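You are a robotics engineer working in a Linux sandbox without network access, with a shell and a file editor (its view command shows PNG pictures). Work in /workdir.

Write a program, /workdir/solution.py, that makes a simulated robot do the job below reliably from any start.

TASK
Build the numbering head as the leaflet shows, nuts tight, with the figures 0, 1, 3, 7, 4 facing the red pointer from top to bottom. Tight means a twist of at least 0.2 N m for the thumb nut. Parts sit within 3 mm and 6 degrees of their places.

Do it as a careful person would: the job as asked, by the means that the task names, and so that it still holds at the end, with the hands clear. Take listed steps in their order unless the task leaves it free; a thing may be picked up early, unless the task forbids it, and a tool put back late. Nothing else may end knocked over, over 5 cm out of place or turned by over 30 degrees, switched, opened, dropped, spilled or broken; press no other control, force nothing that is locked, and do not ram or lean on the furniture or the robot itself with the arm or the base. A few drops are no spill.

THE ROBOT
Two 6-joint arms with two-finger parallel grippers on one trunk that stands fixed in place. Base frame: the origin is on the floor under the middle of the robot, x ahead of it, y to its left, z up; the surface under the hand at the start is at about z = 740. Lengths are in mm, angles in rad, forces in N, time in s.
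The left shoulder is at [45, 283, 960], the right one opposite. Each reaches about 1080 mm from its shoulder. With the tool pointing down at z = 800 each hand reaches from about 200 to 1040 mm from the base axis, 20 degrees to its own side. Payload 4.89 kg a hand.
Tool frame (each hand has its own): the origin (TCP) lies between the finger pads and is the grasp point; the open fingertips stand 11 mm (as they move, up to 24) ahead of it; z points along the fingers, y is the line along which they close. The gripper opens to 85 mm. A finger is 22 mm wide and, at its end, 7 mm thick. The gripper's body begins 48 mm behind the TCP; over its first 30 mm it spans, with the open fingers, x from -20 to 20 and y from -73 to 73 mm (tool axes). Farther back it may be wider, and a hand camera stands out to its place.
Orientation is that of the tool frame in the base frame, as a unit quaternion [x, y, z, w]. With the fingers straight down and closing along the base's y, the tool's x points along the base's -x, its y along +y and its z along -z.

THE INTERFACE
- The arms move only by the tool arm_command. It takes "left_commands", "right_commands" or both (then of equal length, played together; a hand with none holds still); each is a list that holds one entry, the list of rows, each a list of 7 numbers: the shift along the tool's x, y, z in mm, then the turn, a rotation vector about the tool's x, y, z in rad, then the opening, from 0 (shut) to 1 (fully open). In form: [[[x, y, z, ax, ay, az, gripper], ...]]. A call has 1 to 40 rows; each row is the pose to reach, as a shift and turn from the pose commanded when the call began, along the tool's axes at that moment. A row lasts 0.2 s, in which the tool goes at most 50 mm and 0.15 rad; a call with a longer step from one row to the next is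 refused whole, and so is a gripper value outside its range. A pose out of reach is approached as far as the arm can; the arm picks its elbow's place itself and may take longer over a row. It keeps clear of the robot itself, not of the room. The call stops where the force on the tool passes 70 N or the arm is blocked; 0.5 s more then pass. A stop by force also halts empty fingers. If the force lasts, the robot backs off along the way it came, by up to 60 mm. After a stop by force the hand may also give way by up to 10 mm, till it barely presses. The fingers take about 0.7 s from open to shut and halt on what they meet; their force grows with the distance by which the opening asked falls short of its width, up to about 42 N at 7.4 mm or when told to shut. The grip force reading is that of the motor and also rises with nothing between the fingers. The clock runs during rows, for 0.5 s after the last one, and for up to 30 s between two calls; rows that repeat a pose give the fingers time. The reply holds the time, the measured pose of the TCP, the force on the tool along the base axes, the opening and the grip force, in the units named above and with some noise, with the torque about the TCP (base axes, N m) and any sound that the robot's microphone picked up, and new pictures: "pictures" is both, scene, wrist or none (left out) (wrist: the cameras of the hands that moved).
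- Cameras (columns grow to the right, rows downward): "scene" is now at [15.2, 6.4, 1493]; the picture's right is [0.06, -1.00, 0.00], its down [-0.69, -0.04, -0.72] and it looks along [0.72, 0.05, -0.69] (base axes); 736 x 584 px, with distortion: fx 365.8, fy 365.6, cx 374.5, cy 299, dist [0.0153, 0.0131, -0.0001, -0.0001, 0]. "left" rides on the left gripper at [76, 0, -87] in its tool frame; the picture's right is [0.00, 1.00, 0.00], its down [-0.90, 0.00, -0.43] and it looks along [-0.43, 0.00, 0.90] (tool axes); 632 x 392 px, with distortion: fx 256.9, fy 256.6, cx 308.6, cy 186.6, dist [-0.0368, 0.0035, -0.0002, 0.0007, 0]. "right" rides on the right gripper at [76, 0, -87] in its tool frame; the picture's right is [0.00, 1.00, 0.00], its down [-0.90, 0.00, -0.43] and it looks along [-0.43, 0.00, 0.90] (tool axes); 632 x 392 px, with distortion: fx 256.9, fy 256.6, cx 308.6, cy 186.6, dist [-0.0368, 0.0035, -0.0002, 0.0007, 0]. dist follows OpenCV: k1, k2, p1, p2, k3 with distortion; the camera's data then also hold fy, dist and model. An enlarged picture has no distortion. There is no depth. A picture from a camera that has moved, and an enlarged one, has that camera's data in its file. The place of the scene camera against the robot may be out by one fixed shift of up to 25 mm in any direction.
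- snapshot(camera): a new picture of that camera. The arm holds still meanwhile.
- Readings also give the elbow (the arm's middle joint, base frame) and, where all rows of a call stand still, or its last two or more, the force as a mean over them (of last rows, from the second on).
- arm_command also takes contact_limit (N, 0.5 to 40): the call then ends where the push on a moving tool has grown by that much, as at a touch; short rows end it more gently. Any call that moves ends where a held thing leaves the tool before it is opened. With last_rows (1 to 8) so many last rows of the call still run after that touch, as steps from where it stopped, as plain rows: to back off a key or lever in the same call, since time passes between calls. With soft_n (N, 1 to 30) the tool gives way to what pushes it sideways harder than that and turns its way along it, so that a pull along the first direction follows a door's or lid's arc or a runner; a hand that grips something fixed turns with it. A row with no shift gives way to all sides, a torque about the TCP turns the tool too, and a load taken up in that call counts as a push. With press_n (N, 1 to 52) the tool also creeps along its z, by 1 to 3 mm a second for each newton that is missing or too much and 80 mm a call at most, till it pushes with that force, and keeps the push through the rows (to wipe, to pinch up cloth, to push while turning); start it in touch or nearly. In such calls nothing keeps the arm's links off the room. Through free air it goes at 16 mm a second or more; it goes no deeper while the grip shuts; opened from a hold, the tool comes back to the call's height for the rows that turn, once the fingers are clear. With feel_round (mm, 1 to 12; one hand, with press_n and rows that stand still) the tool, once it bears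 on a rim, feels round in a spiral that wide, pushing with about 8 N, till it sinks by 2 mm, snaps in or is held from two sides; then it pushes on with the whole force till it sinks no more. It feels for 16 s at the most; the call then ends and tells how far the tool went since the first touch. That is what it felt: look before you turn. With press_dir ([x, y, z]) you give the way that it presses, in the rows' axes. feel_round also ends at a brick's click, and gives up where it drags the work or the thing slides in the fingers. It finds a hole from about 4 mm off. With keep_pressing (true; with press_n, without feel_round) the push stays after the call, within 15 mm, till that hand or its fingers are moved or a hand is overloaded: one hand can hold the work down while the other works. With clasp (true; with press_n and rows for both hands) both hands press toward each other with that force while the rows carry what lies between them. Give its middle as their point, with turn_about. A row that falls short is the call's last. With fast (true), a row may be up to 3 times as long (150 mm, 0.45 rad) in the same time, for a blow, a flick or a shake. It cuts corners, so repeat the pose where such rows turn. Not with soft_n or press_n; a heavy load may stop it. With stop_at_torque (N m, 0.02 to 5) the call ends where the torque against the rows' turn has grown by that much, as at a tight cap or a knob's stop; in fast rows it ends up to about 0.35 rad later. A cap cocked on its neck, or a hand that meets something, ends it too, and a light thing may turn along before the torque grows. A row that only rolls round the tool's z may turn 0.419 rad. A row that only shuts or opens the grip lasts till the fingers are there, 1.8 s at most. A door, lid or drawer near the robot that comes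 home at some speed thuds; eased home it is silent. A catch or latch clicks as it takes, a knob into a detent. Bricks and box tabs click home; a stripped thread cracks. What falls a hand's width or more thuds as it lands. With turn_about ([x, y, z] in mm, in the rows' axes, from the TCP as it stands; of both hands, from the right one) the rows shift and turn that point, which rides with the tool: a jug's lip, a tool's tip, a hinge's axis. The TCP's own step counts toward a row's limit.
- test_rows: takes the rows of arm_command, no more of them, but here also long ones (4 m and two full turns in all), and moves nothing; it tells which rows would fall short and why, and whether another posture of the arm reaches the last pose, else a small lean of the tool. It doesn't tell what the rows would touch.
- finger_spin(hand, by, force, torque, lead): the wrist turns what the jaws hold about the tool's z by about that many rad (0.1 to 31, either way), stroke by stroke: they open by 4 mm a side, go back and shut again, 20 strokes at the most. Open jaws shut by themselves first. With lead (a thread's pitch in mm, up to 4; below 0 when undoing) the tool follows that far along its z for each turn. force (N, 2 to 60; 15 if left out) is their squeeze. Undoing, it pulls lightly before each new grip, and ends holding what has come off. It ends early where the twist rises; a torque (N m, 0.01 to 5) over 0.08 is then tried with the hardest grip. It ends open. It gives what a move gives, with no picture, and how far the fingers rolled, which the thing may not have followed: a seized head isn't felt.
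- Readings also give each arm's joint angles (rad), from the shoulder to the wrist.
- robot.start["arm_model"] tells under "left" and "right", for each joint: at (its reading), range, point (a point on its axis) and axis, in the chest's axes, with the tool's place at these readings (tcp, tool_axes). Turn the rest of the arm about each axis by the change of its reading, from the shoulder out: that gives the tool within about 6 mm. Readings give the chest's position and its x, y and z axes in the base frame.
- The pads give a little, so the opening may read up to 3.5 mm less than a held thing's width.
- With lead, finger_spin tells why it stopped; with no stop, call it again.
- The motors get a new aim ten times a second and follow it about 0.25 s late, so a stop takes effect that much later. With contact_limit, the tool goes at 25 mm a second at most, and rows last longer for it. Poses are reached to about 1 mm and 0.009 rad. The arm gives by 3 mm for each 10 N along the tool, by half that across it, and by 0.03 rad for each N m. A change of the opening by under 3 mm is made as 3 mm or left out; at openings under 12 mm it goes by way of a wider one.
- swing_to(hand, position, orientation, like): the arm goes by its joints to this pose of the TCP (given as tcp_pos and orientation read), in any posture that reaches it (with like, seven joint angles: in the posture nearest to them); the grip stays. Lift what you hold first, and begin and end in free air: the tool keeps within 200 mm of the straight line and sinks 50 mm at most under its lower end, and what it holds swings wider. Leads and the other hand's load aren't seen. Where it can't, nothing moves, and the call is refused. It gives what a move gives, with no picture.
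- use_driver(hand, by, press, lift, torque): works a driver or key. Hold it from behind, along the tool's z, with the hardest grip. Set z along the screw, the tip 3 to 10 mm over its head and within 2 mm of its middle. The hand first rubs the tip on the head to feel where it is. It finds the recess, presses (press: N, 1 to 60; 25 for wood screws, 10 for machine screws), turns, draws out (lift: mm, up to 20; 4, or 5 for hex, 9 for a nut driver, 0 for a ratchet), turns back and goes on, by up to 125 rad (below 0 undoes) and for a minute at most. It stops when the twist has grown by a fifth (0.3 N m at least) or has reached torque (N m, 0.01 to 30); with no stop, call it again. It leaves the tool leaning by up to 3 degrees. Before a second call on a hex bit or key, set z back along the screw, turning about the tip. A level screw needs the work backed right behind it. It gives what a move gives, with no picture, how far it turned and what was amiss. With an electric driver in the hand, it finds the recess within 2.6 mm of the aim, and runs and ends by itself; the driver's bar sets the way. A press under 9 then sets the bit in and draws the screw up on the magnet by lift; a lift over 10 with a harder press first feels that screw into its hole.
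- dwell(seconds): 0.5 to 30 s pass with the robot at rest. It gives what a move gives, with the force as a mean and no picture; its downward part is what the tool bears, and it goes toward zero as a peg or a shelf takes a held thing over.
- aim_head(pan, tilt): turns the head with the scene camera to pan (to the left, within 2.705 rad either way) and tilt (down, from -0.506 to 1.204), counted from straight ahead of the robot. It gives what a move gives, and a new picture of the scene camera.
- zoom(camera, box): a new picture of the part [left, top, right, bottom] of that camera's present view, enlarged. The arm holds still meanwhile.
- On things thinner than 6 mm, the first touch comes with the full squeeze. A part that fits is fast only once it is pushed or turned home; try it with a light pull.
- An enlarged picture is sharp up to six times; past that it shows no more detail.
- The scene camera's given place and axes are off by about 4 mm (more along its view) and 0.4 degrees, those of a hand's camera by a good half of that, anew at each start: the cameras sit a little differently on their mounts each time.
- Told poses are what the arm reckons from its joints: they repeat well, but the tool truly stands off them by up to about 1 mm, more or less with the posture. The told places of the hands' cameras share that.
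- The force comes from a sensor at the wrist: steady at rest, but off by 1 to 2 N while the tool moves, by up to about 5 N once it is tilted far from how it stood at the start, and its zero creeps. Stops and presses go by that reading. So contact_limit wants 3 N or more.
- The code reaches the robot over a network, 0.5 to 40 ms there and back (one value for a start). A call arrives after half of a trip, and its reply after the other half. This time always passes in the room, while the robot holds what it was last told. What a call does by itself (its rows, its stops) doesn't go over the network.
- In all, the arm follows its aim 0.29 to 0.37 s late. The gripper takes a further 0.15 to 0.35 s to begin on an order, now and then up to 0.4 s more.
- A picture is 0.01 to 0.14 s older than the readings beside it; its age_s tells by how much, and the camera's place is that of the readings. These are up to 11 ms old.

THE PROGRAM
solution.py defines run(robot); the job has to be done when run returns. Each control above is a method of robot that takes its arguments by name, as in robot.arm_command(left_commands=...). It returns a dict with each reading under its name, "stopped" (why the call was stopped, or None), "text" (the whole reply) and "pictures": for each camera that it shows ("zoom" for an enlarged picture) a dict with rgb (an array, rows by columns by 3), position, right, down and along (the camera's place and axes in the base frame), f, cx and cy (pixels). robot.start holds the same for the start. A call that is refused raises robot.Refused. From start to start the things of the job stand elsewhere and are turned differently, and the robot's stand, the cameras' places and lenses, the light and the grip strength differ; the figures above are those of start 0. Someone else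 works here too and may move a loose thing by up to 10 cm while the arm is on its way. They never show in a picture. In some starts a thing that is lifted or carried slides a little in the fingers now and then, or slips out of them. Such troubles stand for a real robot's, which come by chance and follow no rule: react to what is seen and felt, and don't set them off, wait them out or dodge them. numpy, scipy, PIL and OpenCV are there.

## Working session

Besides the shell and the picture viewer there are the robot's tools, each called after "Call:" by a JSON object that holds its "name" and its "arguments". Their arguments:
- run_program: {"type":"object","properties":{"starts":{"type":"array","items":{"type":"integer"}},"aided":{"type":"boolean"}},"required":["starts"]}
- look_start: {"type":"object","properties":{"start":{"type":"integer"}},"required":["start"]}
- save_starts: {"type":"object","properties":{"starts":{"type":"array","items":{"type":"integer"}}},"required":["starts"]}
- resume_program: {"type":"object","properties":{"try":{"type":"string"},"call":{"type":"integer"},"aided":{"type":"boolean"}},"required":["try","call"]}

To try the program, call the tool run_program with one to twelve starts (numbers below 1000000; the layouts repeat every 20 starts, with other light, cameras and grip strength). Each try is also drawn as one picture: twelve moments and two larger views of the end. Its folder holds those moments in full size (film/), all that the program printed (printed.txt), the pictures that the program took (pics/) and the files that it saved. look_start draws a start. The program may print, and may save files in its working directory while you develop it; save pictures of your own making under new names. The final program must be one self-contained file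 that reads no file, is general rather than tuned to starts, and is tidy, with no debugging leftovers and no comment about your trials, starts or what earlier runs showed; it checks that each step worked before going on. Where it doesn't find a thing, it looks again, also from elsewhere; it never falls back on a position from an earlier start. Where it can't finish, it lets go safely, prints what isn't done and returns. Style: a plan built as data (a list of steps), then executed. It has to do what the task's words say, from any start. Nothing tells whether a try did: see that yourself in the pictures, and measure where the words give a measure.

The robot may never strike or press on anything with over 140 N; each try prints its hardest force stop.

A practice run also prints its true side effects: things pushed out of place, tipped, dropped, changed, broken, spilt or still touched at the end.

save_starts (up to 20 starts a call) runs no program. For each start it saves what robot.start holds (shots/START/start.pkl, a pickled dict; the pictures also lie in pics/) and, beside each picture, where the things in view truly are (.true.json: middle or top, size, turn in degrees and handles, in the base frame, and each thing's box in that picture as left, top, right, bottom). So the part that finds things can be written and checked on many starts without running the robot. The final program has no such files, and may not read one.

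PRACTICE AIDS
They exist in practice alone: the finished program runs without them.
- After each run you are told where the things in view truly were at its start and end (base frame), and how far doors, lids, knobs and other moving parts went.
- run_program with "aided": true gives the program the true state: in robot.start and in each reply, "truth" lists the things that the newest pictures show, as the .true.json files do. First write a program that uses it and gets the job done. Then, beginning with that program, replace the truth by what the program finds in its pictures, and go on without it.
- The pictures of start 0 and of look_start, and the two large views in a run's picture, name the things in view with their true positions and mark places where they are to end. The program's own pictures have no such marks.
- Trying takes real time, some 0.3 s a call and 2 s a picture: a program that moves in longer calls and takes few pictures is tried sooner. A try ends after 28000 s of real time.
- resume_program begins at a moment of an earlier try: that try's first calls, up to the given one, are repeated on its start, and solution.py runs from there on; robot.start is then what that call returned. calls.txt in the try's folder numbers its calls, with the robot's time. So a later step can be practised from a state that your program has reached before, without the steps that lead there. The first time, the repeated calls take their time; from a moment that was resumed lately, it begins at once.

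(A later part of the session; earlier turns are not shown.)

```bash
cd /workdir && cat dev/p5_survey.py dev/p6_arm.py
```

```text
# ---------------------------------------------------------------- finding things on the table

CELL = 2.0
GRID = np.stack(np.meshgrid(np.arange(450, 1300, CELL), np.arange(-900, 900, CELL), [0.0], indexing="ij"), -1)[:, :, 0]


def colours(view, table):
    """Which pixels have which of the things' colours, judged against the table's own."""
    logs = np.log(view.smooth + 8)
    tint = np.dstack([logs[..., 0] - logs[..., 1], logs[..., 1] - logs[..., 2], logs.mean(axis=2)])
    points = GRID + TABLE_Z * UP
    wood = np.median(sample(tint, view.project(points))[table & view.shows(points)], axis=0)
    red, yellow, light = np.moveaxis(tint - wood, 2, 0)
    return {"wood": (abs(red) < 0.07) & (abs(yellow) < 0.1) & (light > -0.7),
            "white": (red < -0.08) & (red > -0.32) & (yellow < -0.13) & (light > -0.7),
            "green": (red < -0.3) & (light < 0.2),
            "brass": (yellow > 0.33) & (light > -1.3),
            "black": light < -1.1}


class TableMap:
    """The colours that some views show, laid out as if seen from straight above."""

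    def __init__(self, views, table=None):
        ahead = (abs(GRID[..., 0] - 820) < 140) & (abs(GRID[..., 1]) < 450)
        self.views = views
        self.colours = [colours(view, ahead if table is None else table) for view in views]
        self.table = table
        if table is None:
            wood = largest_patch(self.layer("wood", TABLE_Z), 12)
            middle, size, angle = cv2.minAreaRect(cv2.findNonZero(wood))
            corners = cv2.boxPoints((middle, (size[0] - 20 / CELL, size[1] - 20 / CELL), angle))
            self.table = cv2.fillConvexPoly(np.zeros_like(wood), corners.astype(np.int32), 1) > 0

    def layer(self, colour, z):
        """Where the colour is seen, if it lies at that height."""
        points, found = GRID + z * UP, np.zeros(GRID.shape[:2], bool)
        for view, classes in zip(self.views, self.colours):
            seen = sample(classes[colour].astype(np.uint8), view.project(points), cv2.INTER_NEAREST) > 0
            found |= seen & view.shows(points)
        return found.astype(np.uint8)

    def hide(self, points):
        for view in self.views:
            view.hide(points)

    def shows(self, thing):
        return any(view.shows(thing.corners()).mean() > 0.8 for view in self.views)

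    def best_view(self, thing):
        return max(self.views, key=lambda view: view.shows(thing.corners()).mean()
                   - 0.1 * norm(view.project(thing.centre) / view.size - 0.5))

    def leaflet(self):
        """The leaflet, found by its white foot; it leans back from there."""
        found = self.matches("white", TABLE_Z, rectangle(40, LEAFLET.width + 6, 50), np.arange(-8, 9) * 0.025, 0.25)
        if not found:
            raise Trouble("the leaflet isn't seen")
        spot, yaw = found[0]
        axes = turn(yaw * UP) @ turn([0, LEAFLET_LEAN - np.pi / 2, 0])
        foot = spot + TABLE_Z * UP - 22 * heading(yaw)
        return Thing(LEAFLET, foot + LEAFLET.outline[:, 0].max() * axes[:, 0], axes)

    def base(self):
        """Where the plate of the base lies, roughly."""
        share = cv2.blur(self.layer("green", PLATE_Z - 5).astype(np.float32), (65, 65)) * self.table
        if share.max() < 0.4:
            raise Trouble("the base isn't seen")
        return GRID.reshape(-1, 3)[share.argmax()]

    def matches(self, colour, z, outline, yaws=(0.0,), least=0.35):
        """Places and yaws at which the colour fills an outline but not the band round it."""
        layer, half = self.layer(colour, z).astype(np.float32), int(norm(outline, axis=1).max() / CELL) + 10
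        scores = []
        for yaw in yaws:
            corners = np.round((at_height(outline, 0) @ turn(yaw * UP).T)[:, 1::-1] / CELL + half)
            inside = cv2.fillConvexPoly(np.zeros((2 * half + 1,) * 2, np.float32), corners.astype(np.int32), 1)
            band = cv2.dilate(inside, np.ones((15, 15))) - inside
            scores.append(cv2.filter2D(layer, -1, inside / inside.sum() - band / band.sum()))
        best, score = np.argmax(scores, axis=0), np.max(scores, axis=0) * self.table
        return [(GRID[at], yaws[best[at]]) for at in peaks(score, least, 1.7 * outline.max())]

    def sleeves(self):
        """Places where something black stands upright."""
        points = GRID + (TABLE_Z + 15) * UP
        shares = []
        for view, classes in zip(self.views, self.colours):
            black = cv2.blur(classes["black"].astype(np.float32), (5, 5))
            column = np.mean([sample(black, view.project(points + z * UP)) for z in range(-5, 86, 10)], axis=0)
            shares.append(column * self.table * view.shows(points))
        return [GRID[at] for at in peaks(np.max(shares, axis=0), 0.6, 150)]

    def patches(self, colour):
        """The few places where most of the colour is seen."""
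        share = cv2.blur(self.layer(colour, TABLE_Z + 8).astype(np.float32), (11, 11)) * self.table
        return [GRID[at] for at in peaks(share, 0.2, 55)[:4]]

    def parts(self, base):
        """All loose parts that are seen, each with the place it was seen from."""
        groups = [[standing(DISC, spot, yaw=yaw) for yaw in (0, 0.21, 0.42)]
                  for spot, _ in self.matches("white", TABLE_Z + DISC.height, circle(22))]
        groups += [[standing(RING, spot, RAIL_Z), standing(NUT, spot)]
                   for spot, _ in self.matches("brass", TABLE_Z + NUT.height, RING.outline)]
        groups += [[standing(SLEEVE, spot, TABLE_Z + STAND.height)] for spot in self.sleeves()]
        found = [self.fit(group) for group in groups]
        self.hide(base.corners())
        found += [self.fit([standing(CHEEK, spot, yaw=yaw + more) for more in (-0.1, 0, 0.1)])
                  for spot, yaw in self.matches("green", TABLE_Z + CHEEK.height, CHEEK.outline, HALF_TURN)]
        return [(thing, eye) for thing, eye, quality in found if quality > 0.38]

    def fit(self, guesses):
        view = self.best_view(guesses[0])
        thing, quality = measure(view, guesses, 12, LYING_FLAT)
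        return thing, view.eye, quality


HALF_TURN = np.arange(18) * np.pi / 18
LYING_FLAT = (5, 5, 0.1, 0.001, 0.001, 0.1)


def largest_patch(mask, narrowest):
    """The largest connected patch of the mask, without its thin offshoots."""
    mask = cv2.morphologyEx(mask, cv2.MORPH_OPEN, np.ones((int(narrowest / CELL) | 1,) * 2))
    count, labels, stats, _ = cv2.connectedComponentsWithStats(mask)
    if count < 2:
        raise Trouble("the table isn't seen")
    return (labels == 1 + stats[1:, cv2.CC_STAT_AREA].argmax()).astype(np.uint8)


def peaks(score, least, apart):
    """The grid cells where the score is highest, no two of them close together."""
    score, found = cv2.GaussianBlur(score.astype(np.float32), (0, 0), 1.0), []
    while score.max() > least and len(found) < 12:
        found.append(np.unravel_index(score.argmax(), score.shape))
        cv2.circle(score, (int(found[-1][1]), int(found[-1][0])), int(apart / CELL), 0, cv2.FILLED)
    return found


# ---------------------------------------------------------------- the arms

FULL_OPENING = 85.0
PAD_HALF_WIDTH = 11.0
EYE_IN_TOOL = np.array([75.6, 0.0, -86.6])
TOOL_LENGTH, WRIST_LENGTH, WRIST_OFFSET, LINK_RADIUS = 242.0, 100.0, 134.0, 55.0
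STRETCH, ROLL = 806.0, 2.95
ROW_SHIFT, ROW_TURN, ROWS_A_CALL = 25.0, 0.12, 25
TOUCH_FORCE = 6.0
SMALLEST_VIEW = 32.0


def fingertip(opening):
    """How far the fingertips stand ahead of the TCP."""
    return np.interp(opening, [17, 25, 36, 46, 59, 72, 85], [24, 23.6, 22.8, 21.5, 18.9, 15.5, 11])


def gripper_boxes(opening):
    """Lowest and highest corners of boxes that hold the gripper's half with y > 0."""
    tip, pad = fingertip(opening), opening / 2
    return np.array([[[-PAD_HALF_WIDTH, pad, tip - 8], [PAD_HALF_WIDTH, pad + 8, tip]],
                     [[-PAD_HALF_WIDTH, pad, tip - 36], [PAD_HALF_WIDTH, pad + 15, tip - 8]],
                     [[-20, pad, -78], [20, pad + 31, tip - 36]],
                     [[-20, 8, -55], [20, pad + 8, tip - 40]],
                     [[-20, 0, -78], [20, 45, -48]],
                     [[-40, 0, -TOOL_LENGTH], [40, 45, -78]],
                     [[38, 0, -125], [98, 25, -78]],
                     [[-63, 0, -135], [-38, 30, -75]]])


def box_corners(boxes):
    return np.stack([boxes[:, choice, range(3)] for choice in np.ndindex(2, 2, 2)], axis=1)


def underside(pose, opening, held=None):
    """The height of the lowest point of the gripper and of what it holds."""
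    points = box_corners(gripper_boxes(opening)).reshape(-1, 3)
    if held is not None:
        points = np.vstack([points, held.corners()])
    return pose[2] + np.min(points @ tool_axes(pose)[2])


def line(start, end):
    """Poses a row apart, up to end."""
    way = end - start
    rows = int(max(norm(way[:3]) / ROW_SHIFT, norm(way[3:]) / ROW_TURN)) + 1
    return list(np.linspace(start, end, rows + 1)[1:])


def path_through(poses):
    return [pose for start, end in zip(poses, poses[1:]) if norm(end - start) > 1e-6 for pose in line(start, end)]


def in_tool(thing, pose):
    axes = tool_axes(pose)
    return Thing(thing.shape, (thing.centre - pose[:3]) @ axes, axes.T @ thing.axes)


class Controls:
    """The robot's controls, with the latest readings."""

    def __init__(self, robot):
        self.robot, self.readings = robot, robot.start

    def call(self, control, **arguments):
        try:
            reply = getattr(self.robot, control)(**arguments)
        except self.robot.Refused as refusal:
            raise Trouble(f"{control} was refused: {refusal}") from refusal
        if "left_tcp_pos" in reply:
            self.readings = reply
        return reply

    def zoom(self, camera, whole, points):
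        return self.call("zoom", camera=camera, box=whole.box_round(points))["pictures"]["zoom"]


class Arm:
    def __init__(self, controls, side):
        start = controls.robot.start
        self.controls, self.side, self.sign = controls, side, 1 if side == "left" else -1
        self.shoulder = np.add(start["chest position"], start["arm_model"][side]["point"][0])
        self.lens = start["pictures"][side]
        self.eye, self.camera_axes = EYE_IN_TOOL, self.axes.T @ camera_axes(self.lens)
        self.home = np.array([560.0, self.sign * 300.0, 1200.0, 0.0, 0.0])
        self.bound = np.inf
        self.asked_opening = FULL_OPENING
        self.held = None

    def reading(self, name):
        return self.controls.readings[f"{self.side}_{name}"]

    @property
    def position(self):
        return np.array(self.reading("tcp_pos"))

    @property
    def axes(self):
        return Rotation.from_quat(self.reading("orientation")).as_matrix()

    @property
    def opening(self):
        return float(self.reading("opening"))

    @property
    def pose(self):
        axes = self.axes
        yaw = bearing(axes[:, 1]) - np.pi / 2
        return self.unwound(np.array([*self.position, yaw, np.arctan2(axes[:, 2] @ heading(yaw), -axes[2, 2])]))

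    @property
    def is_parked(self):
        return norm(self.position - self.drawn_in(self.home)[:3]) < 30

    def from_tool(self, thing):
        return Thing(thing.shape, self.position + self.axes @ thing.centre, self.axes @ thing.axes)

    def to_tool(self, thing):
        return Thing(thing.shape, (thing.centre - self.position) @ self.axes, self.axes.T @ thing.axes)

    # What the arm can reach, and how near it comes to things.

    def posture(self, pose):
        """The bearing of the arm's plane, the wrist's outer and inner joint, and the tool's roll."""
        axes = tool_axes(pose)
        outer = pose[:3] - TOOL_LENGTH * axes[:, 2]
        away = outer - self.shoulder
        swing = bearing(away) + self.sign * np.arcsin(min(1, WRIST_OFFSET / norm(away[:2])))
        link = unit(np.cross(axes[:, 2], heading(swing + np.pi / 2)))
        return swing, outer, outer - WRIST_LENGTH * link, np.arctan2(link @ axes[:, 1], -link @ axes[:, 0])

    def unwound(self, pose):
        swing = self.posture(pose)[0]
        return np.array([*pose[:3], swing + wrap(pose[3] - swing), pose[4]])

    def shortfall(self, pose):
        swing, _, inner, _ = self.posture(pose)
        return np.hypot((inner - self.shoulder) @ heading(swing), inner[2] - self.shoulder[2]) - STRETCH

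    def forearm_end(self, pose):
        swing, _, inner, _ = self.posture(pose)
        return inner + self.sign * WRIST_OFFSET * heading(swing + np.pi / 2)

    def overhang(self, pose):
        """How far the forearm is out past its bound by the table's end, beyond which there may be a wall."""
        return self.sign * self.forearm_end(pose)[1] - self.bound

    def reaches(self, pose):
        swing, _, _, roll = self.posture(pose)
        return max(abs(roll), abs(wrap(pose[3] - swing))) <= ROLL and max(self.shortfall(pose), self.overhang(pose)) <= 0

    def drawn_in(self, pose, by=0.0):
        """The pose moved towards the shoulder by that much, and on till it is within reach and bounds."""
        inward = heading(bearing(self.shoulder - pose[:3]))
        pose = shifted(pose, inward * by)
        for _ in range(4):
            too_far, too_wide = max(0.0, self.shortfall(pose)), max(0.0, self.overhang(pose))
            pose = shifted(pose, inward * too_far - [0, self.sign * too_wide, 0])
        return pose

    def gaps(self, pose, obstacles, opening, held=None):
        """The distance from the hand and forearm to each obstacle, and from all but the fingers to the table."""
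        axes, boxes = tool_axes(pose), gripper_boxes(opening)
        (_, outer, inner, _), forearm = self.posture(pose), self.forearm_end(pose)
        links = np.vstack([outer, inner, np.linspace(forearm, (3 * forearm + self.shoulder) / 4, 4)])
        gaps = [pose[2] + np.min(box_corners(boxes[2:]) @ axes[2]) - TABLE_Z]
        for points in obstacles:
            gap = 100.0
            local = (points - pose[:3]) @ axes
            local = local[np.sum((local + 70 * UP) ** 2, axis=1) < 185 ** 2]
            if len(local):
                if held is not None:
                    gap = held.shape.gap_to(held.local(local))
                local[:, 1] = abs(local[:, 1])
                outside = np.maximum(np.maximum(boxes[:, None, 0] - local, local - boxes[:, None, 1]), 0)
                gap = min(gap, np.sqrt(np.sum(outside ** 2, axis=-1).min()))
            high = points[points[:, 2] > links[:, 2].min() - LINK_RADIUS - 30]
            if len(high):
                gap = min(gap, norm(high[:, None] - links, axis=-1).min() - LINK_RADIUS)
            gaps.append(gap)
        return np.array(gaps)

    # Moving and looking.

    def play(self, rows, **options):
        """Runs the rows; tells whether they were ended early, as the options asked."""
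        rows = [[float(value) for value in (*row, self.asked_opening / FULL_OPENING)] for row in rows]
        stopped = self.controls.call("arm_command", **{f"{self.side}_commands": [rows]}, **options)["stopped"]
        if self.held is not None and ("left the tool" in (stopped or "") or self.opening < self.held.shape.width - 6):
            name, self.held = self.held.shape.name, None
            raise Trouble(f"the {name} slipped out of the fingers")
        if stopped and not options:
            raise Trouble(f"the {self.side} arm was stopped: {stopped}")
        return bool(stopped)

    def follow(self, poses, **options):
        poses = [*poses, poses[-1]]
        for first in range(0, len(poses), ROWS_A_CALL):
            position, axes = self.position, self.axes
            rows = [[*((pose[:3] - position) @ axes), *Rotation.from_matrix(axes.T @ tool_axes(pose)).as_rotvec()]
                    for pose in poses[first:first + ROWS_A_CALL]]
            if self.play(rows, **options):
                return True
        if norm(self.position - poses[-1][:3]) > 6:
            raise Trouble(f"the {self.side} arm didn't get there")
        return False

    def go(self, pose):
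        self.follow(line(self.pose, pose))

    def touch(self, pose, force=TOUCH_FORCE):
        """Goes slowly towards the pose; tells whether it met something on the way."""
        return self.follow(line(self.pose, pose), contact_limit=force)

    def rise(self, height):
        self.go(self.drawn_in(shifted(self.pose, height * UP)))

    def set_opening(self, opening):
        if opening != self.asked_opening:
            self.asked_opening = opening
            self.play(np.zeros((2, 6)))

    def view(self, points, past_gripper=True):
        """An enlarged picture of the points from this hand's camera."""
        eye, axes = self.position + self.axes @ self.eye, self.axes @ self.camera_axes
        points = np.vstack([points, points.mean(axis=0) + at_height(circle(SMALLEST_VIEW, 4), 0) @ axes.T])
        view = View(self.controls.zoom(self.side, View(self.lens, eye, axes), points), eye, axes)
        if past_gripper:
            for corners in box_corners(gripper_boxes(self.opening)[:3]):
                for mirror in (1, -1):
                    view.hide(self.position + (corners * [1, mirror, 1]) @ self.axes.T)
            if self.held is not None:
                view.hide(self.from_tool(self.held).corners())
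        return view
```

```bash
cd /workdir && cat dev/p7_bench.py
```

```text
# ---------------------------------------------------------------- the workbench and what is on it

FAIR_FIT, GOOD_FIT, CLEAR_FIT = 0.33, 0.42, 0.62
ROUTE_GAP, WALL_GAP = 15.0, 22.0
CARRY_Z = TABLE_Z + 38
ON_THE_TABLE = (5, 5, 2, 0.02, 0.02, 0.1)
ANYHOW = (5, 5, 2, 0.1, 0.1, 0.1)


@dataclass(frozen=True)
class Seat:
    """Where a part belongs: on which posts, how high over the plate, and with which figure in front."""
    shape: Shape
    posts: tuple
    level: float
    figure: int = 0

    def on(self, base):
        spot = base.place([np.mean([POSTS[post][0] for post in self.posts]), 0, BASE.height / 2 + POST_HEIGHT])
        return standing(self.shape, spot, PLATE_Z + self.level, base.yaw - self.figure * FIGURE_STEP)


def surroundings(thing, margin):
    """Points around a thing, for choosing a picture's box."""
    return np.vstack([thing.corners() + margin * heading(angle) for angle in np.arange(4) * np.pi / 2])


def upright_pose(arm, spot, z):
    """The tool straight down over the spot, with its roll in the middle of its range."""
    pose = np.array([spot[0], spot[1], z, 0.0, 0.0])
    pose[3] = arm.posture(pose)[0]
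    return pose


class Bench:
    """Keeps track of where things are, and moves the hands among them."""

    def __init__(self, robot):
        self.controls = Controls(robot)
        self.arms = [Arm(self.controls, side) for side in ("left", "right")]
        self.head, self.head_shift, self.lined_up = None, np.zeros(3), False
        self.map = self.table = self.leaflet = self.base = self.board = self.stand = None
        self.loose, self.filled = [], []

    def posts(self):
        return [Seat(POST, (post,), 0).on(self.base) for post in POSTS]

    def mounted(self):
        return [seat.on(self.base) for seat in self.filled]

    def to_mount(self, shape):
        return COUNTS[shape] - sum(seat.shape is shape for seat in self.filled)

    def assembly(self):
        return self.posts() + self.mounted()

    def holders(self):
        """The things that parts lie on, each before the one that it stands on."""
        things = [self.base]
        if self.board:
            things += [standing(RAIL, self.board.centre, TABLE_Z + BOARD.height, self.board.yaw), self.board]
        if self.stand:
            things += [self.stand]
        return things

    def obstacles(self, near=None, leave_out=None):
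        """Points on all things, or those near a place, in groups; leave_out is what the fingers are to meet."""
        def skin(things):
            return [thing.place(thing.shape.skin) for thing in things
                    if leave_out is None or thing.shape is not leave_out.shape
                    or norm(thing.centre - leave_out.centre) > 4]

        if self.base is None:
            return []
        peg = [standing(PEG, self.stand.centre, TABLE_Z + STAND.height)] if self.stand else []
        groups = skin([self.leaflet] + self.holders() + peg + self.loose) + [np.vstack(skin(self.assembly()))]
        if near is not None:
            groups = [points[norm((points - near)[:, :2], axis=1) < 110 + 2 * (points[:, 2] - TABLE_Z)]
                      for points in groups]
        return [points for points in groups if len(points)]

    def floor_under(self, point):
        return max([TABLE_Z] + [thing.top for thing in self.holders() + self.mounted() if thing.top < point[2]
                                and np.all(abs(thing.local(point))[:2] < thing.shape.outline.max(axis=0) + 3)])

    def settled(self, thing, eye):
        """The thing moved along the line of sight to where something bears it."""
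        sight = (thing.centre - eye) / (thing.centre - eye)[2]
        for floor in [holder.top for holder in self.holders()] + [TABLE_Z]:
            centre = thing.centre + sight * (floor - thing.bottom)
            if abs(self.floor_under(centre) - floor) < 2:
                break
        return levelled(Thing(thing.shape, centre, thing.axes))

    def likely(self, thing):
        """From 1 down to 0 for a loose part that would be on a post, in the air or sunk into what bears it."""
        if min(thing.distance(post) for post in self.posts()) < 10:
            return 0.0
        corners = thing.corners()
        lowest = thing.centre if thing.is_flat else corners[corners[:, 2].argmin()]
        floors = [self.floor_under(point) for point in (thing.centre, lowest + 3 * UP)] + [TABLE_Z] * (not thing.is_flat)
        return np.exp(-(max(0.0, min(abs(thing.bottom - floor) for floor in floors) - 2) / 4) ** 2)

    # Moving the hands.

    def ways(self, arm, start, goal):
        """Corner poses of ways to the goal: straight, then low over the table for a part, then over the posts."""
        def over(pose, height):
            return shifted(pose, UP * max(0.0, height - underside(pose, arm.opening, arm.held)))

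        back = (start - goal)[:3] * [1, 1, 0]
        if norm(back) < 40:
            yield [start, goal]
        for height in (CARRY_Z, CARRY_Z + 25) if arm.held is not None else ():
            for short in (0, 60, 110):
                if short < norm(back):
                    near = over(shifted(goal, short * unit(back)), height)
                    crossing = path_through([over(start, height), over(shifted(near, -500 * UP), height)])
                    yield [start, over(start, height), *(over(pose, height) for pose in crossing), near, goal]
        for extra, inward in ((20, 0), (20, 80), (80, 80), (80, 200), (170, 200)):
            up, down = over(start, TIP_Z + extra), over(goal, TIP_Z + extra)
            yield [start, up, arm.drawn_in(up, inward), arm.drawn_in(down, inward), down, goal]

    def route(self, arm, goal):
        """The first way that keeps well clear of everything, or else the one that comes nearest to that."""
        start, obstacles, tried = arm.pose, self.obstacles(), []

        def gaps(poses):
            return np.array([arm.gaps(pose, obstacles, arm.opening, arm.held).min() for pose in poses])

        ends = gaps([start, goal])
        for way in self.ways(arm, start, goal):
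            path = path_through([start] + [arm.drawn_in(pose) for pose in path_through(way)]) or [goal]
            from_ends = norm(np.array(path)[:, None, :3] - [start[:3], goal[:3]], axis=-1)
            wanted, found = np.minimum(ROUTE_GAP, np.min(ends + 0.15 * from_ends, axis=1)), gaps(path)
            if np.all(found > wanted - 1):
                return path
            if found.min() > min(*ends, 4) - 1:
                tried.append((np.min(found - wanted), path))
        if not tried:
            raise Trouble(f"no free way for the {arm.side} hand")
        return max(tried, key=lambda entry: entry[0])[1]

    def park(self, arm):
        if not arm.is_parked:
            arm.follow(self.route(arm, arm.drawn_in(arm.home)))

    def fly(self, arm, goal):
        for other in self.arms:
            if other is not arm:
                self.park(other)
        goal = arm.drawn_in(arm.unwound(goal))
        if norm(goal[:3] - arm.position) > 2 or norm(goal[3:] - arm.pose[3:]) > 0.02:
            arm.follow(self.route(arm, goal))

    # Looking with the head.

    def head_view(self, points):
        if self.head is None:
            self.head = self.controls.call("aim_head", pan=0.0, tilt=0.7)["pictures"]["scene"]
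        picture = self.controls.zoom("scene", View(self.head, self.head["position"] + self.head_shift), points)
        return View(picture, picture["position"] + self.head_shift)

    def head_views(self):
        for arm in self.arms:
            self.park(arm)
        return [self.head_view(np.array([[x, y, z] for x, z in ((540, TABLE_Z), (1180, TABLE_Z), (1000, 900))
                                         for y in (middle - 270, middle + 270)])) for middle in (-500, 0, 500)]

    def survey(self):
        """Finds all that is on the table with the head camera."""
        self.find_parts(self.find_fixtures())

    def find_fixtures(self):
        """Finds the table, the leaflet and the base with the head camera; returns its map."""
        table_map = TableMap(self.head_views())
        self.table, self.leaflet = table_map.table, table_map.leaflet()
        for arm in self.arms:
            arm.bound = np.max(arm.sign * GRID[self.table][:, 1]) - WALL_GAP
        table_map.hide(self.leaflet.corners())
        self.find_base(table_map.base())
        return table_map

    def fit_base(self, view, spot, yaws, span, rise, seats=()):
        """The base near the spot, about rise at most off its height; a part may be at each of the seats."""
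        guesses = [standing(BASE if self.to_mount(CHEEK) else STACKED_BASE, spot, yaw=yaw) for yaw in yaws]
        for seat in (*self.filled, *seats):
            view.hide(seat.on(guesses[0]).corners() - UP)
        base, quality = measure(view, guesses, span, (5, 5, rise / 8, 0.003, 0.003, 0.05),
                                likely=lambda base: np.exp(-((base.centre - guesses[0].centre)[2] / rise) ** 2))
        note("base", base, quality)
        return base if quality > GOOD_FIT else None

    def find_base(self, spot):
        rough = [standing(BASE, spot), standing(POST, spot, PLATE_Z)]
        view = self.head_view(np.vstack([surroundings(thing, 45) for thing in rough]))
        base = self.lined_up and self.fit_base(view, self.base.centre, [self.base.yaw], 6, 4)
        if not base:
            view.cover[:] = 0
            yaws = np.arange(48) * np.pi / 24 + (self.base.yaw if self.base else 0)
            base = self.fit_base(view, spot, yaws, 25, 6 if self.lined_up else 120)
        if not base:
            raise Trouble("the base isn't seen clearly")
        self.base = base

    def find_parts(self, table_map):
        for thing in self.assembly():
            table_map.hide(thing.corners())
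        sightings = [(thing, eye) for thing, eye in table_map.parts(self.base) if self.to_mount(thing.shape)]
        self.find_holders([thing for thing, _ in sightings])
        seen = [self.settled(thing, eye) for thing, eye in sightings]
        self.loose = seen + [old for old in self.loose
                             if not table_map.shows(old) and all(old.distance(new) > 25 for new in seen)]
        self.map = table_map
        note("survey", self.base, self.leaflet, self.board, *self.loose)

    def find_holders(self, parts):
        """The rings' board lies under a row of them, the peg stand under the sleeve."""
        rings = [thing for thing in parts if thing.shape is RING]
        rows = [[ring for ring in rings if abs(np.cross(unit(b.centre - a.centre), ring.centre - a.centre)[2]) < 6]
                for a, b in combinations(rings, 2)]
        row = sorted(max(rows, key=len, default=[]), key=lambda ring: ring.centre[0])
        if len(row) >= (5 if self.board else 3):
            middle = (row[0].centre + row[-1].centre) / 2
            self.board = standing(BOARD, middle, yaw=bearing(row[-1].centre - row[0].centre))
        for thing in parts:
            if thing.shape is RING and self.board:
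                thing.axes = self.board.axes
            if thing.shape is SLEEVE and self.stand is None:
                self.stand = standing(STAND, thing.centre)

    # Looking with the hands.

    def sweep(self):
        """Looks for the parts from both hands, from many places over the table."""
        views = []
        for arm in self.arms:
            for x, y in ((680, 450), (680, 250), (680, 60), (830, 60), (830, 250), (830, 450)):
                self.fly(arm, np.array([x, arm.sign * y, 980, 0, 0]))
                views.append(arm.view(GRID[self.table] + TABLE_Z * UP))
        table_map = TableMap(views, self.table)
        table_map.hide(surroundings(self.leaflet, 8))
        self.find_parts(table_map)

    def find_fallen(self, shape):
        """Looks closely for a part wherever its colour is unaccounted for, and all round the posts."""
        for thing in self.loose:
            self.map.hide(surroundings(thing, 5))
        spots = [(spot, None) for spot in self.map.patches(shape.colour)]
        spots += [(self.base.place([x, y, 0]), self.base.yaw + bearing([-x, -y])) for x in (-35, 30) for y in (-30, 30)]
        for spot, yaw in spots:
            arm = min(self.arms, key=lambda arm: norm(arm.shoulder - spot))
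            pose = upright_pose(arm, spot, TIP_Z + 45)
            if yaw is not None:
                pose[3] += np.clip(wrap(yaw - pose[3]), -2.7, 2.7)
            arm.set_opening(FULL_OPENING)
            self.fly(arm, pose)
            found = self.look_at(arm, standing(shape, spot), 35)
            if found and found.shape is shape:
                return

    def base_view(self, arm, margin):
        return arm.view(np.vstack([surroundings(thing, margin) for thing in [self.base] + self.posts()]))

    def sees_base(self, arm, span=8, seats=()):
        """Measures the base anew; tells whether it is near where it was."""
        yaws = self.base.yaw + np.array([0, -span, span]) / 150
        base = self.fit_base(self.base_view(arm, span), self.base.centre, yaws, span, 4, seats)
        self.base = base or self.base
        return base is not None

    def look_at_base(self, arm, span=8):
        if not self.sees_base(arm, span):
            raise Trouble("the base isn't where it was")

    def line_up_cameras(self):
        """Finds how far each camera sits off its told place, from views of the base."""
        from_head = self.base
        for arm in sorted(self.arms, key=lambda arm: norm(arm.shoulder - from_head.centre)):
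            rows, tips = [], []
            for offset in (0.0, -1.4, 1.4):
                pose = arm.drawn_in(np.array([*self.base.centre[:2], TIP_Z + 50, 0, 0]))
                pose[3] = arm.posture(pose)[0] + offset
                self.fly(arm, pose)
                span, turns = (40, np.arange(4) * np.pi / 2) if self.base is from_head else (10, np.zeros(1))
                base = self.fit_base(self.base_view(arm, span), self.base.centre, self.base.yaw + turns, span, 30)
                if base:
                    self.base = base
                    rows.append(np.hstack([np.eye(3)[:, :2], arm.axes]))
                    tips.append(base.place([MIDWAY, 0, BASE.height / 2 + POST_HEIGHT]) - TIP_Z * UP)
            if len(rows) < 2:
                raise Trouble(f"the {arm.side} hand's camera doesn't see the base")
            error = np.linalg.lstsq(np.vstack(rows), np.concatenate(tips), rcond=None)[0][2:]
            note("eye error", error)
            arm.eye = arm.eye - error
            self.base.centre = self.base.centre - rows[-1][:, 2:] @ error
        self.head_shift = self.head_shift + self.base.centre - from_head.centre
        self.lined_up = True
        note("head shift", self.head_shift)

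    def look_at(self, arm, thing, span):
        """Measures a loose part near where it was last seen, whichever way it lies; None if it isn't there."""
        others = [other for other in self.loose if other is not thing]
        floors = {self.floor_under(thing.centre + out * span * heading(angle) + 200 * UP)
                  for angle in np.arange(8) * np.pi / 4 for out in (0, 0.7)}
        kinds = [(shape, floor) for shape in ((RING, NUT) if thing.shape in (RING, NUT) else (thing.shape,))
                 for floor in floors]
        turns = {DISC: (0, -0.21, 0.21), CHEEK: (0, -0.1, 0.1)}.get(thing.shape, (0,))
        guesses = [thing] + [lying(shape, thing.centre, floor, turn(more * UP) @ thing.axes)
                             for shape, floor in kinds for more in turns]
        view = arm.view(np.vstack([surroundings(guess, span + 3) for guess in guesses]))
        for other in self.assembly() + [other for other in others if other.distance(thing) > 25]:
            view.hide(other.corners() + UP)
        found, quality = measure(view, guesses, span, ON_THE_TABLE if thing.is_flat else ANYHOW, likely=self.likely)
        if quality < CLEAR_FIT:
            guesses = [lying(shape, thing.centre, floor, axes) for shape, floor in kinds for axes in ways_to_lie(shape)]
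            fallen, its_quality = measure(view, guesses, span, ANYHOW, likely=self.likely)
            note("plain", found, quality, "any", fallen, its_quality)
            if its_quality - 0.04 > quality:
                found, quality = fallen, its_quality - 0.04
        found = levelled(figures_on_top(view, found) if found.shape is DISC else found)
        note("part", found, quality, view)
        self.loose = others
        if quality < GOOD_FIT:
            return None
        if found.shape is RING and self.board and found.is_flat and abs(found.bottom - RAIL_Z) < 3:
            aside = self.board.local(found.centre)[1]
            self.board.centre = self.board.place([0, aside if abs(aside) < 15 else 0, 0])
        self.loose = [other for other in others if other.distance(found) > 12] + [found]
        return found

    def look_in_hand(self, arm):
        """Measures how the part sits between the fingers."""
        expected = arm.from_tool(arm.held)
        view = arm.view(surroundings(expected, 10), past_gripper=False)
        guesses = [Thing(expected.shape, expected.centre, turn(lean * arm.axes[:, 1]) @ expected.axes)
                   for lean in (0, -0.12, 0.12)]
        found, quality = measure(view, guesses, 6, (3, 0.5, 2, 0.005, 0.1, 0.01), arm.axes, arm.axes.T[::2])
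        note("held", arm.to_tool(found), quality, arm.held)
        if quality < FAIR_FIT:
            raise Trouble(f"the {expected.shape.name} isn't seen in the fingers")
        arm.held = arm.to_tool(found)

    def look_at_seat(self, arm, seat):
        """The part that is at its seat or held up over it; None if there is none."""
        expected, fits = seat.on(self.base), []
        turns = np.arange(-1, 2) * 0.21 if seat.shape is DISC else [0]
        for span in (3, TIP_Z + 2 - expected.bottom):
            guesses = [Thing(seat.shape, expected.centre + rise * UP, turn(more * UP) @ expected.axes)
                       for rise in np.arange(0, span, 2.0) for more in turns]
            view = arm.view(np.vstack([surroundings(guess, 10) for guess in (guesses[0], guesses[-1])]))
            fits.append((*measure(view, guesses, 0.1, (0.6, 0.6, 3, 0.02, 0.02, 0.1)), view))
            note("seat", *fits[-1][:2], expected)
            if fits[-1][1] > CLEAR_FIT:
                break
        found, quality, view = max(fits, key=lambda fit: fit[1])
        if quality < GOOD_FIT:
            return None
        return read_disc(view, found) if seat.shape is DISC else found
```

```bash
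cd /workdir && cat dev/p8_plan.py
```

```text
# ---------------------------------------------------------------- choosing grasps

TILTS, MOST_TILT = np.arange(-5, 6) * np.pi / 20, 0.87
GRIPS = {RING: (0, 6), DISC: (0, 7), NUT: (2, 7), CHEEK: (0, 4), SLEEVE: (30, 20), POST: (0, 12)}
LEAST_GAP, WIDE_GAP = 1.5, 12.0
ENGAGED_Z = 840.0
DETOUR = 40.0


@dataclass
class Grasp:
    arm: Arm
    pose: np.ndarray
    opening: float
    direct: bool = True


def crowding(gaps):
    """A price for coming near to things."""
    return np.inf if gaps.min() < LEAST_GAP else np.sum(np.maximum(WIDE_GAP - gaps, 0) ** 2) / WIDE_GAP


def grip_yaws(part):
    """The tool's yaws at which the part can be gripped and then tilted upright.

    A disc that lies on its face is taken by its corners, so that it will stand on a side half way.
    """
    if not part.is_flat and part.shape is not CHEEK:
        return bearing(part.axes[:, 2]) + np.array([0, np.pi])
    count = part.shape.faces or 24
    return part.yaw + np.arange(count) * 2 * np.pi / count + (np.pi / 2 if part.shape is DISC and part.lean < 1 else 0)


def grip_poses(bench, part, yaw, off_centre):
    """Poses that put the pads on the part as far as the floor allows, or less; each with its price."""
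    (level, deepest), width = GRIPS[part.shape], part.shape.width
    middle = part.place([off_centre, 0, level * abs(part.axes[2, 2])])
    floor = max(bench.floor_under(middle + sign * (width / 2 + 4) * heading(yaw + np.pi / 2)) for sign in (1, -1))
    room = middle[2] - floor - 1.8
    for tilt in TILTS:
        cos, sin = np.cos(tilt), abs(np.sin(tilt))
        inset = min(PAD_HALF_WIDTH, max(room / (cos + sin), PAD_HALF_WIDTH - 25 * sin))
        depth, aside = min(deepest, (room - inset * sin) / cos), np.sign(tilt) * (PAD_HALF_WIDTH - inset)
        pose = np.array([*middle, yaw, tilt])
        for price, x, z in [(0, aside, depth)] + [(20, x, min(depth, 2)) for x in (-8, aside, 8)]:
            if z >= 0 and (PAD_HALF_WIDTH - np.sign(tilt) * x) * sin + z * cos < room + 0.1:
                price += 15 * abs(tilt) + 2 * max(0.0, 3 - z) + 0.4 * abs(off_centre)
                yield price, shifted(pose, -tool_axes(pose) @ [x, 0, fingertip(width) - z])


def grasps(bench, part):
    """Ways to grip the part that are within reach, the plainest first, each with its price."""
    places = (0, -15, 15, -30, 30) if part.shape is CHEEK else (0,)
    poses = [entry for yaw in grip_yaws(part) for place in places for entry in grip_poses(bench, part, yaw, place)]
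    found = []
    for arm in bench.arms:
        now = arm.pose
        for price, pose in poses:
            turned = np.hypot(wrap(pose[3] - now[3]), pose[4] - now[4])
            found.append((price + 0.5 * turned + 3 * (turned > 0.1) + norm(pose[:3] - now[:3]) / 150, arm, pose))
    for price, arm, pose in sorted(found, key=lambda entry: entry[0]):
        if arm.reaches(pose) and arm.reaches(shifted(pose, 40 * UP)):
            yield price, arm, arm.unwound(pose)


def choose_grasp(bench, part, price_after):
    """The best grasp; price_after(arm, pose) rates what has to follow it."""
    obstacles, best, least = bench.obstacles(part.centre, leave_out=part), None, np.inf
    for price, arm, pose in grasps(bench, part):
        if price >= least:
            break
        shut = arm.gaps(pose, obstacles, part.shape.width)
        options = []
        for play, dearer in ((18, 0), (10, 3)) if price + crowding(shut) < least else ():
            opening = part.shape.width + play
            gaps = [shut] + [arm.gaps(shifted(pose, rise * UP), obstacles, opening) for rise in (0, 20, 40)]
            options.append((price + dearer + crowding(np.min(gaps, axis=0)), opening))
        total, opening = min(options, default=(np.inf, 0))
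        if total < least and total + (after := price_after(arm, pose)) < least:
            least, best = total + after, Grasp(arm, pose, opening, after < DETOUR)
    if best is None:
        raise Trouble(f"no way to grip the {part.shape.name}")
    return best


def resting_tilt(held):
    """The tilt at which the held part can be put down, and the quarter turns it then is from upright."""
    tilt = np.arctan2(-held.axes[0, 2], -held.axes[2, 2])
    if not held.shape.one_way_up:
        tilt = wrap(2 * tilt) / 2
    quarters = np.ceil((abs(tilt) - MOST_TILT) / (np.pi / 2))
    return tilt - np.sign(tilt) * quarters * np.pi / 2, int(quarters)


def put_poses(arm, held, target, yaw, any_way=False):
    """Poses that bring the held part to the target, those nearest to that yaw first."""
    tilt = resting_tilt(held)[0]
    if any_way or not held.shape.faces:
        yaws = yaw + np.arange(16) * np.pi / 8
    else:
        first = target.yaw - bearing(tool_axes([0, 0, 0, 0, tilt]) @ held.axes[:, 0])
        yaws = [first] if held.shape is DISC else [first, first + np.pi]
    poses = [np.array([0, 0, 0, turned, tilt]) for turned in yaws]
    poses = [arm.unwound(shifted(pose, target.centre - tool_axes(pose) @ held.centre)) for pose in poses]
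    return sorted(poses, key=lambda pose: abs(pose[3] - yaw))


def choose_put(arm, held, poses, yaw, obstacles, stations):
    """The price of the best of the poses, and that pose; the hand has to be free at its stations(pose)."""
    best, least = None, np.inf
    for pose in poses:
        price, on_the_way = 0.5 * abs(pose[3] - yaw), stations(pose)
        if price < least and all(map(arm.reaches, on_the_way)):
            gaps = [arm.gaps(station, obstacles, held.shape.width + 12) for station in on_the_way]
            price += crowding(np.min(gaps + [arm.gaps(on_the_way[0], obstacles, held.shape.width)], axis=0))
            if price < least:
                best, least = pose, price
    return least, best


def choose_threading(bench, arm, held, seat, yaw, obstacles):
    """The price and pose of the best way to bring the held part down the post to its seat."""
    if resting_tilt(held)[1]:
        return np.inf, None
    target = seat.on(bench.base)
    rises = np.linspace(max(0.0, ENGAGED_Z - target.bottom), TIP_Z + 15 - target.bottom, 3)
    price, pose = choose_put(arm, held, put_poses(arm, held, target, yaw), yaw, obstacles,
                             lambda pose: [shifted(pose, rise * UP) for rise in rises])
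    if pose is not None and seat.shape is DISC:
        price += 0.3 * (lowest_free(arm, pose, DISC.width, obstacles, rises[0], step=8)[2] - pose[2])
    return price, pose


def lowest_free(arm, pose, width, obstacles, rise, step=2):
    """The pose raised, by rise at most, so that the hand is free there and all the way up."""
    while rise > 0:
        lower = shifted(pose, max(0.0, rise - step) * UP)
        if not arm.reaches(lower) or min(arm.gaps(lower, obstacles, w).min() for w in (width, width + 12)) < 2.7:
            break
        rise = max(0.0, rise - step)
    return shifted(pose, rise * UP)


def free_spots(bench):
    """Empty places on the table, the roomiest and easiest to reach for both hands first."""
    free = bench.table.astype(np.uint8)
    cells = np.round((np.vstack(bench.obstacles()) - GRID[0, 0])[:, :2] / CELL).astype(int)
    free[tuple(np.clip(cells, 0, np.array(free.shape) - 1).T)] = 0
    room = (cv2.distanceTransform(free, cv2.DIST_L2, 5) * CELL)[::12, ::12]
    spots = GRID[::12, ::12]
    beyond = sum(np.maximum(norm((spots - arm.shoulder)[..., :2], axis=-1) - 860, 0) for arm in bench.arms)
    price = 0.3 * beyond - np.minimum(room, 100) + 0.02 * norm(spots - bench.base.centre * [1, 1, 0], axis=-1)
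    return spots[room > 55][np.argsort(price[room > 55])]


def choose_rest(bench, arm):
    """A pose that puts the held part on a free place of the table, from where it can be taken on."""
    held, (tilt, quarters) = arm.held, resting_tilt(arm.held)
    level = np.array([*-tool_axes([0, 0, 0, 0, tilt]) @ held.centre, 0, tilt])
    height = TABLE_Z - min(underside(level, arm.opening, held), underside(level, arm.opening) - 2)
    choices = []
    for spot in free_spots(bench)[:100]:
        target = Thing(held.shape, spot + height * UP)

        def stations(pose):
            mirrored = [*(pose[:3] + 2 * (target.centre - pose[:3]) * [1, 1, 0] + 5 * UP), pose[3], -pose[4]]
            return [pose, shifted(pose, 40 * UP)] + [np.array(mirrored)] * bool(quarters)

        poses = put_poses(arm, held, target, arm.pose[3], any_way=True)
        price, pose = choose_put(arm, held, poses, arm.pose[3], bench.obstacles(spot), stations)
        if pose is not None:
            choices.append((price + 0.5 * len(choices), pose))
        if len(choices) == 6:
            break
    if not choices:
        raise Trouble(f"no free place for the {held.shape.name}")
    return min(choices, key=lambda entry: entry[0])[1]
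```

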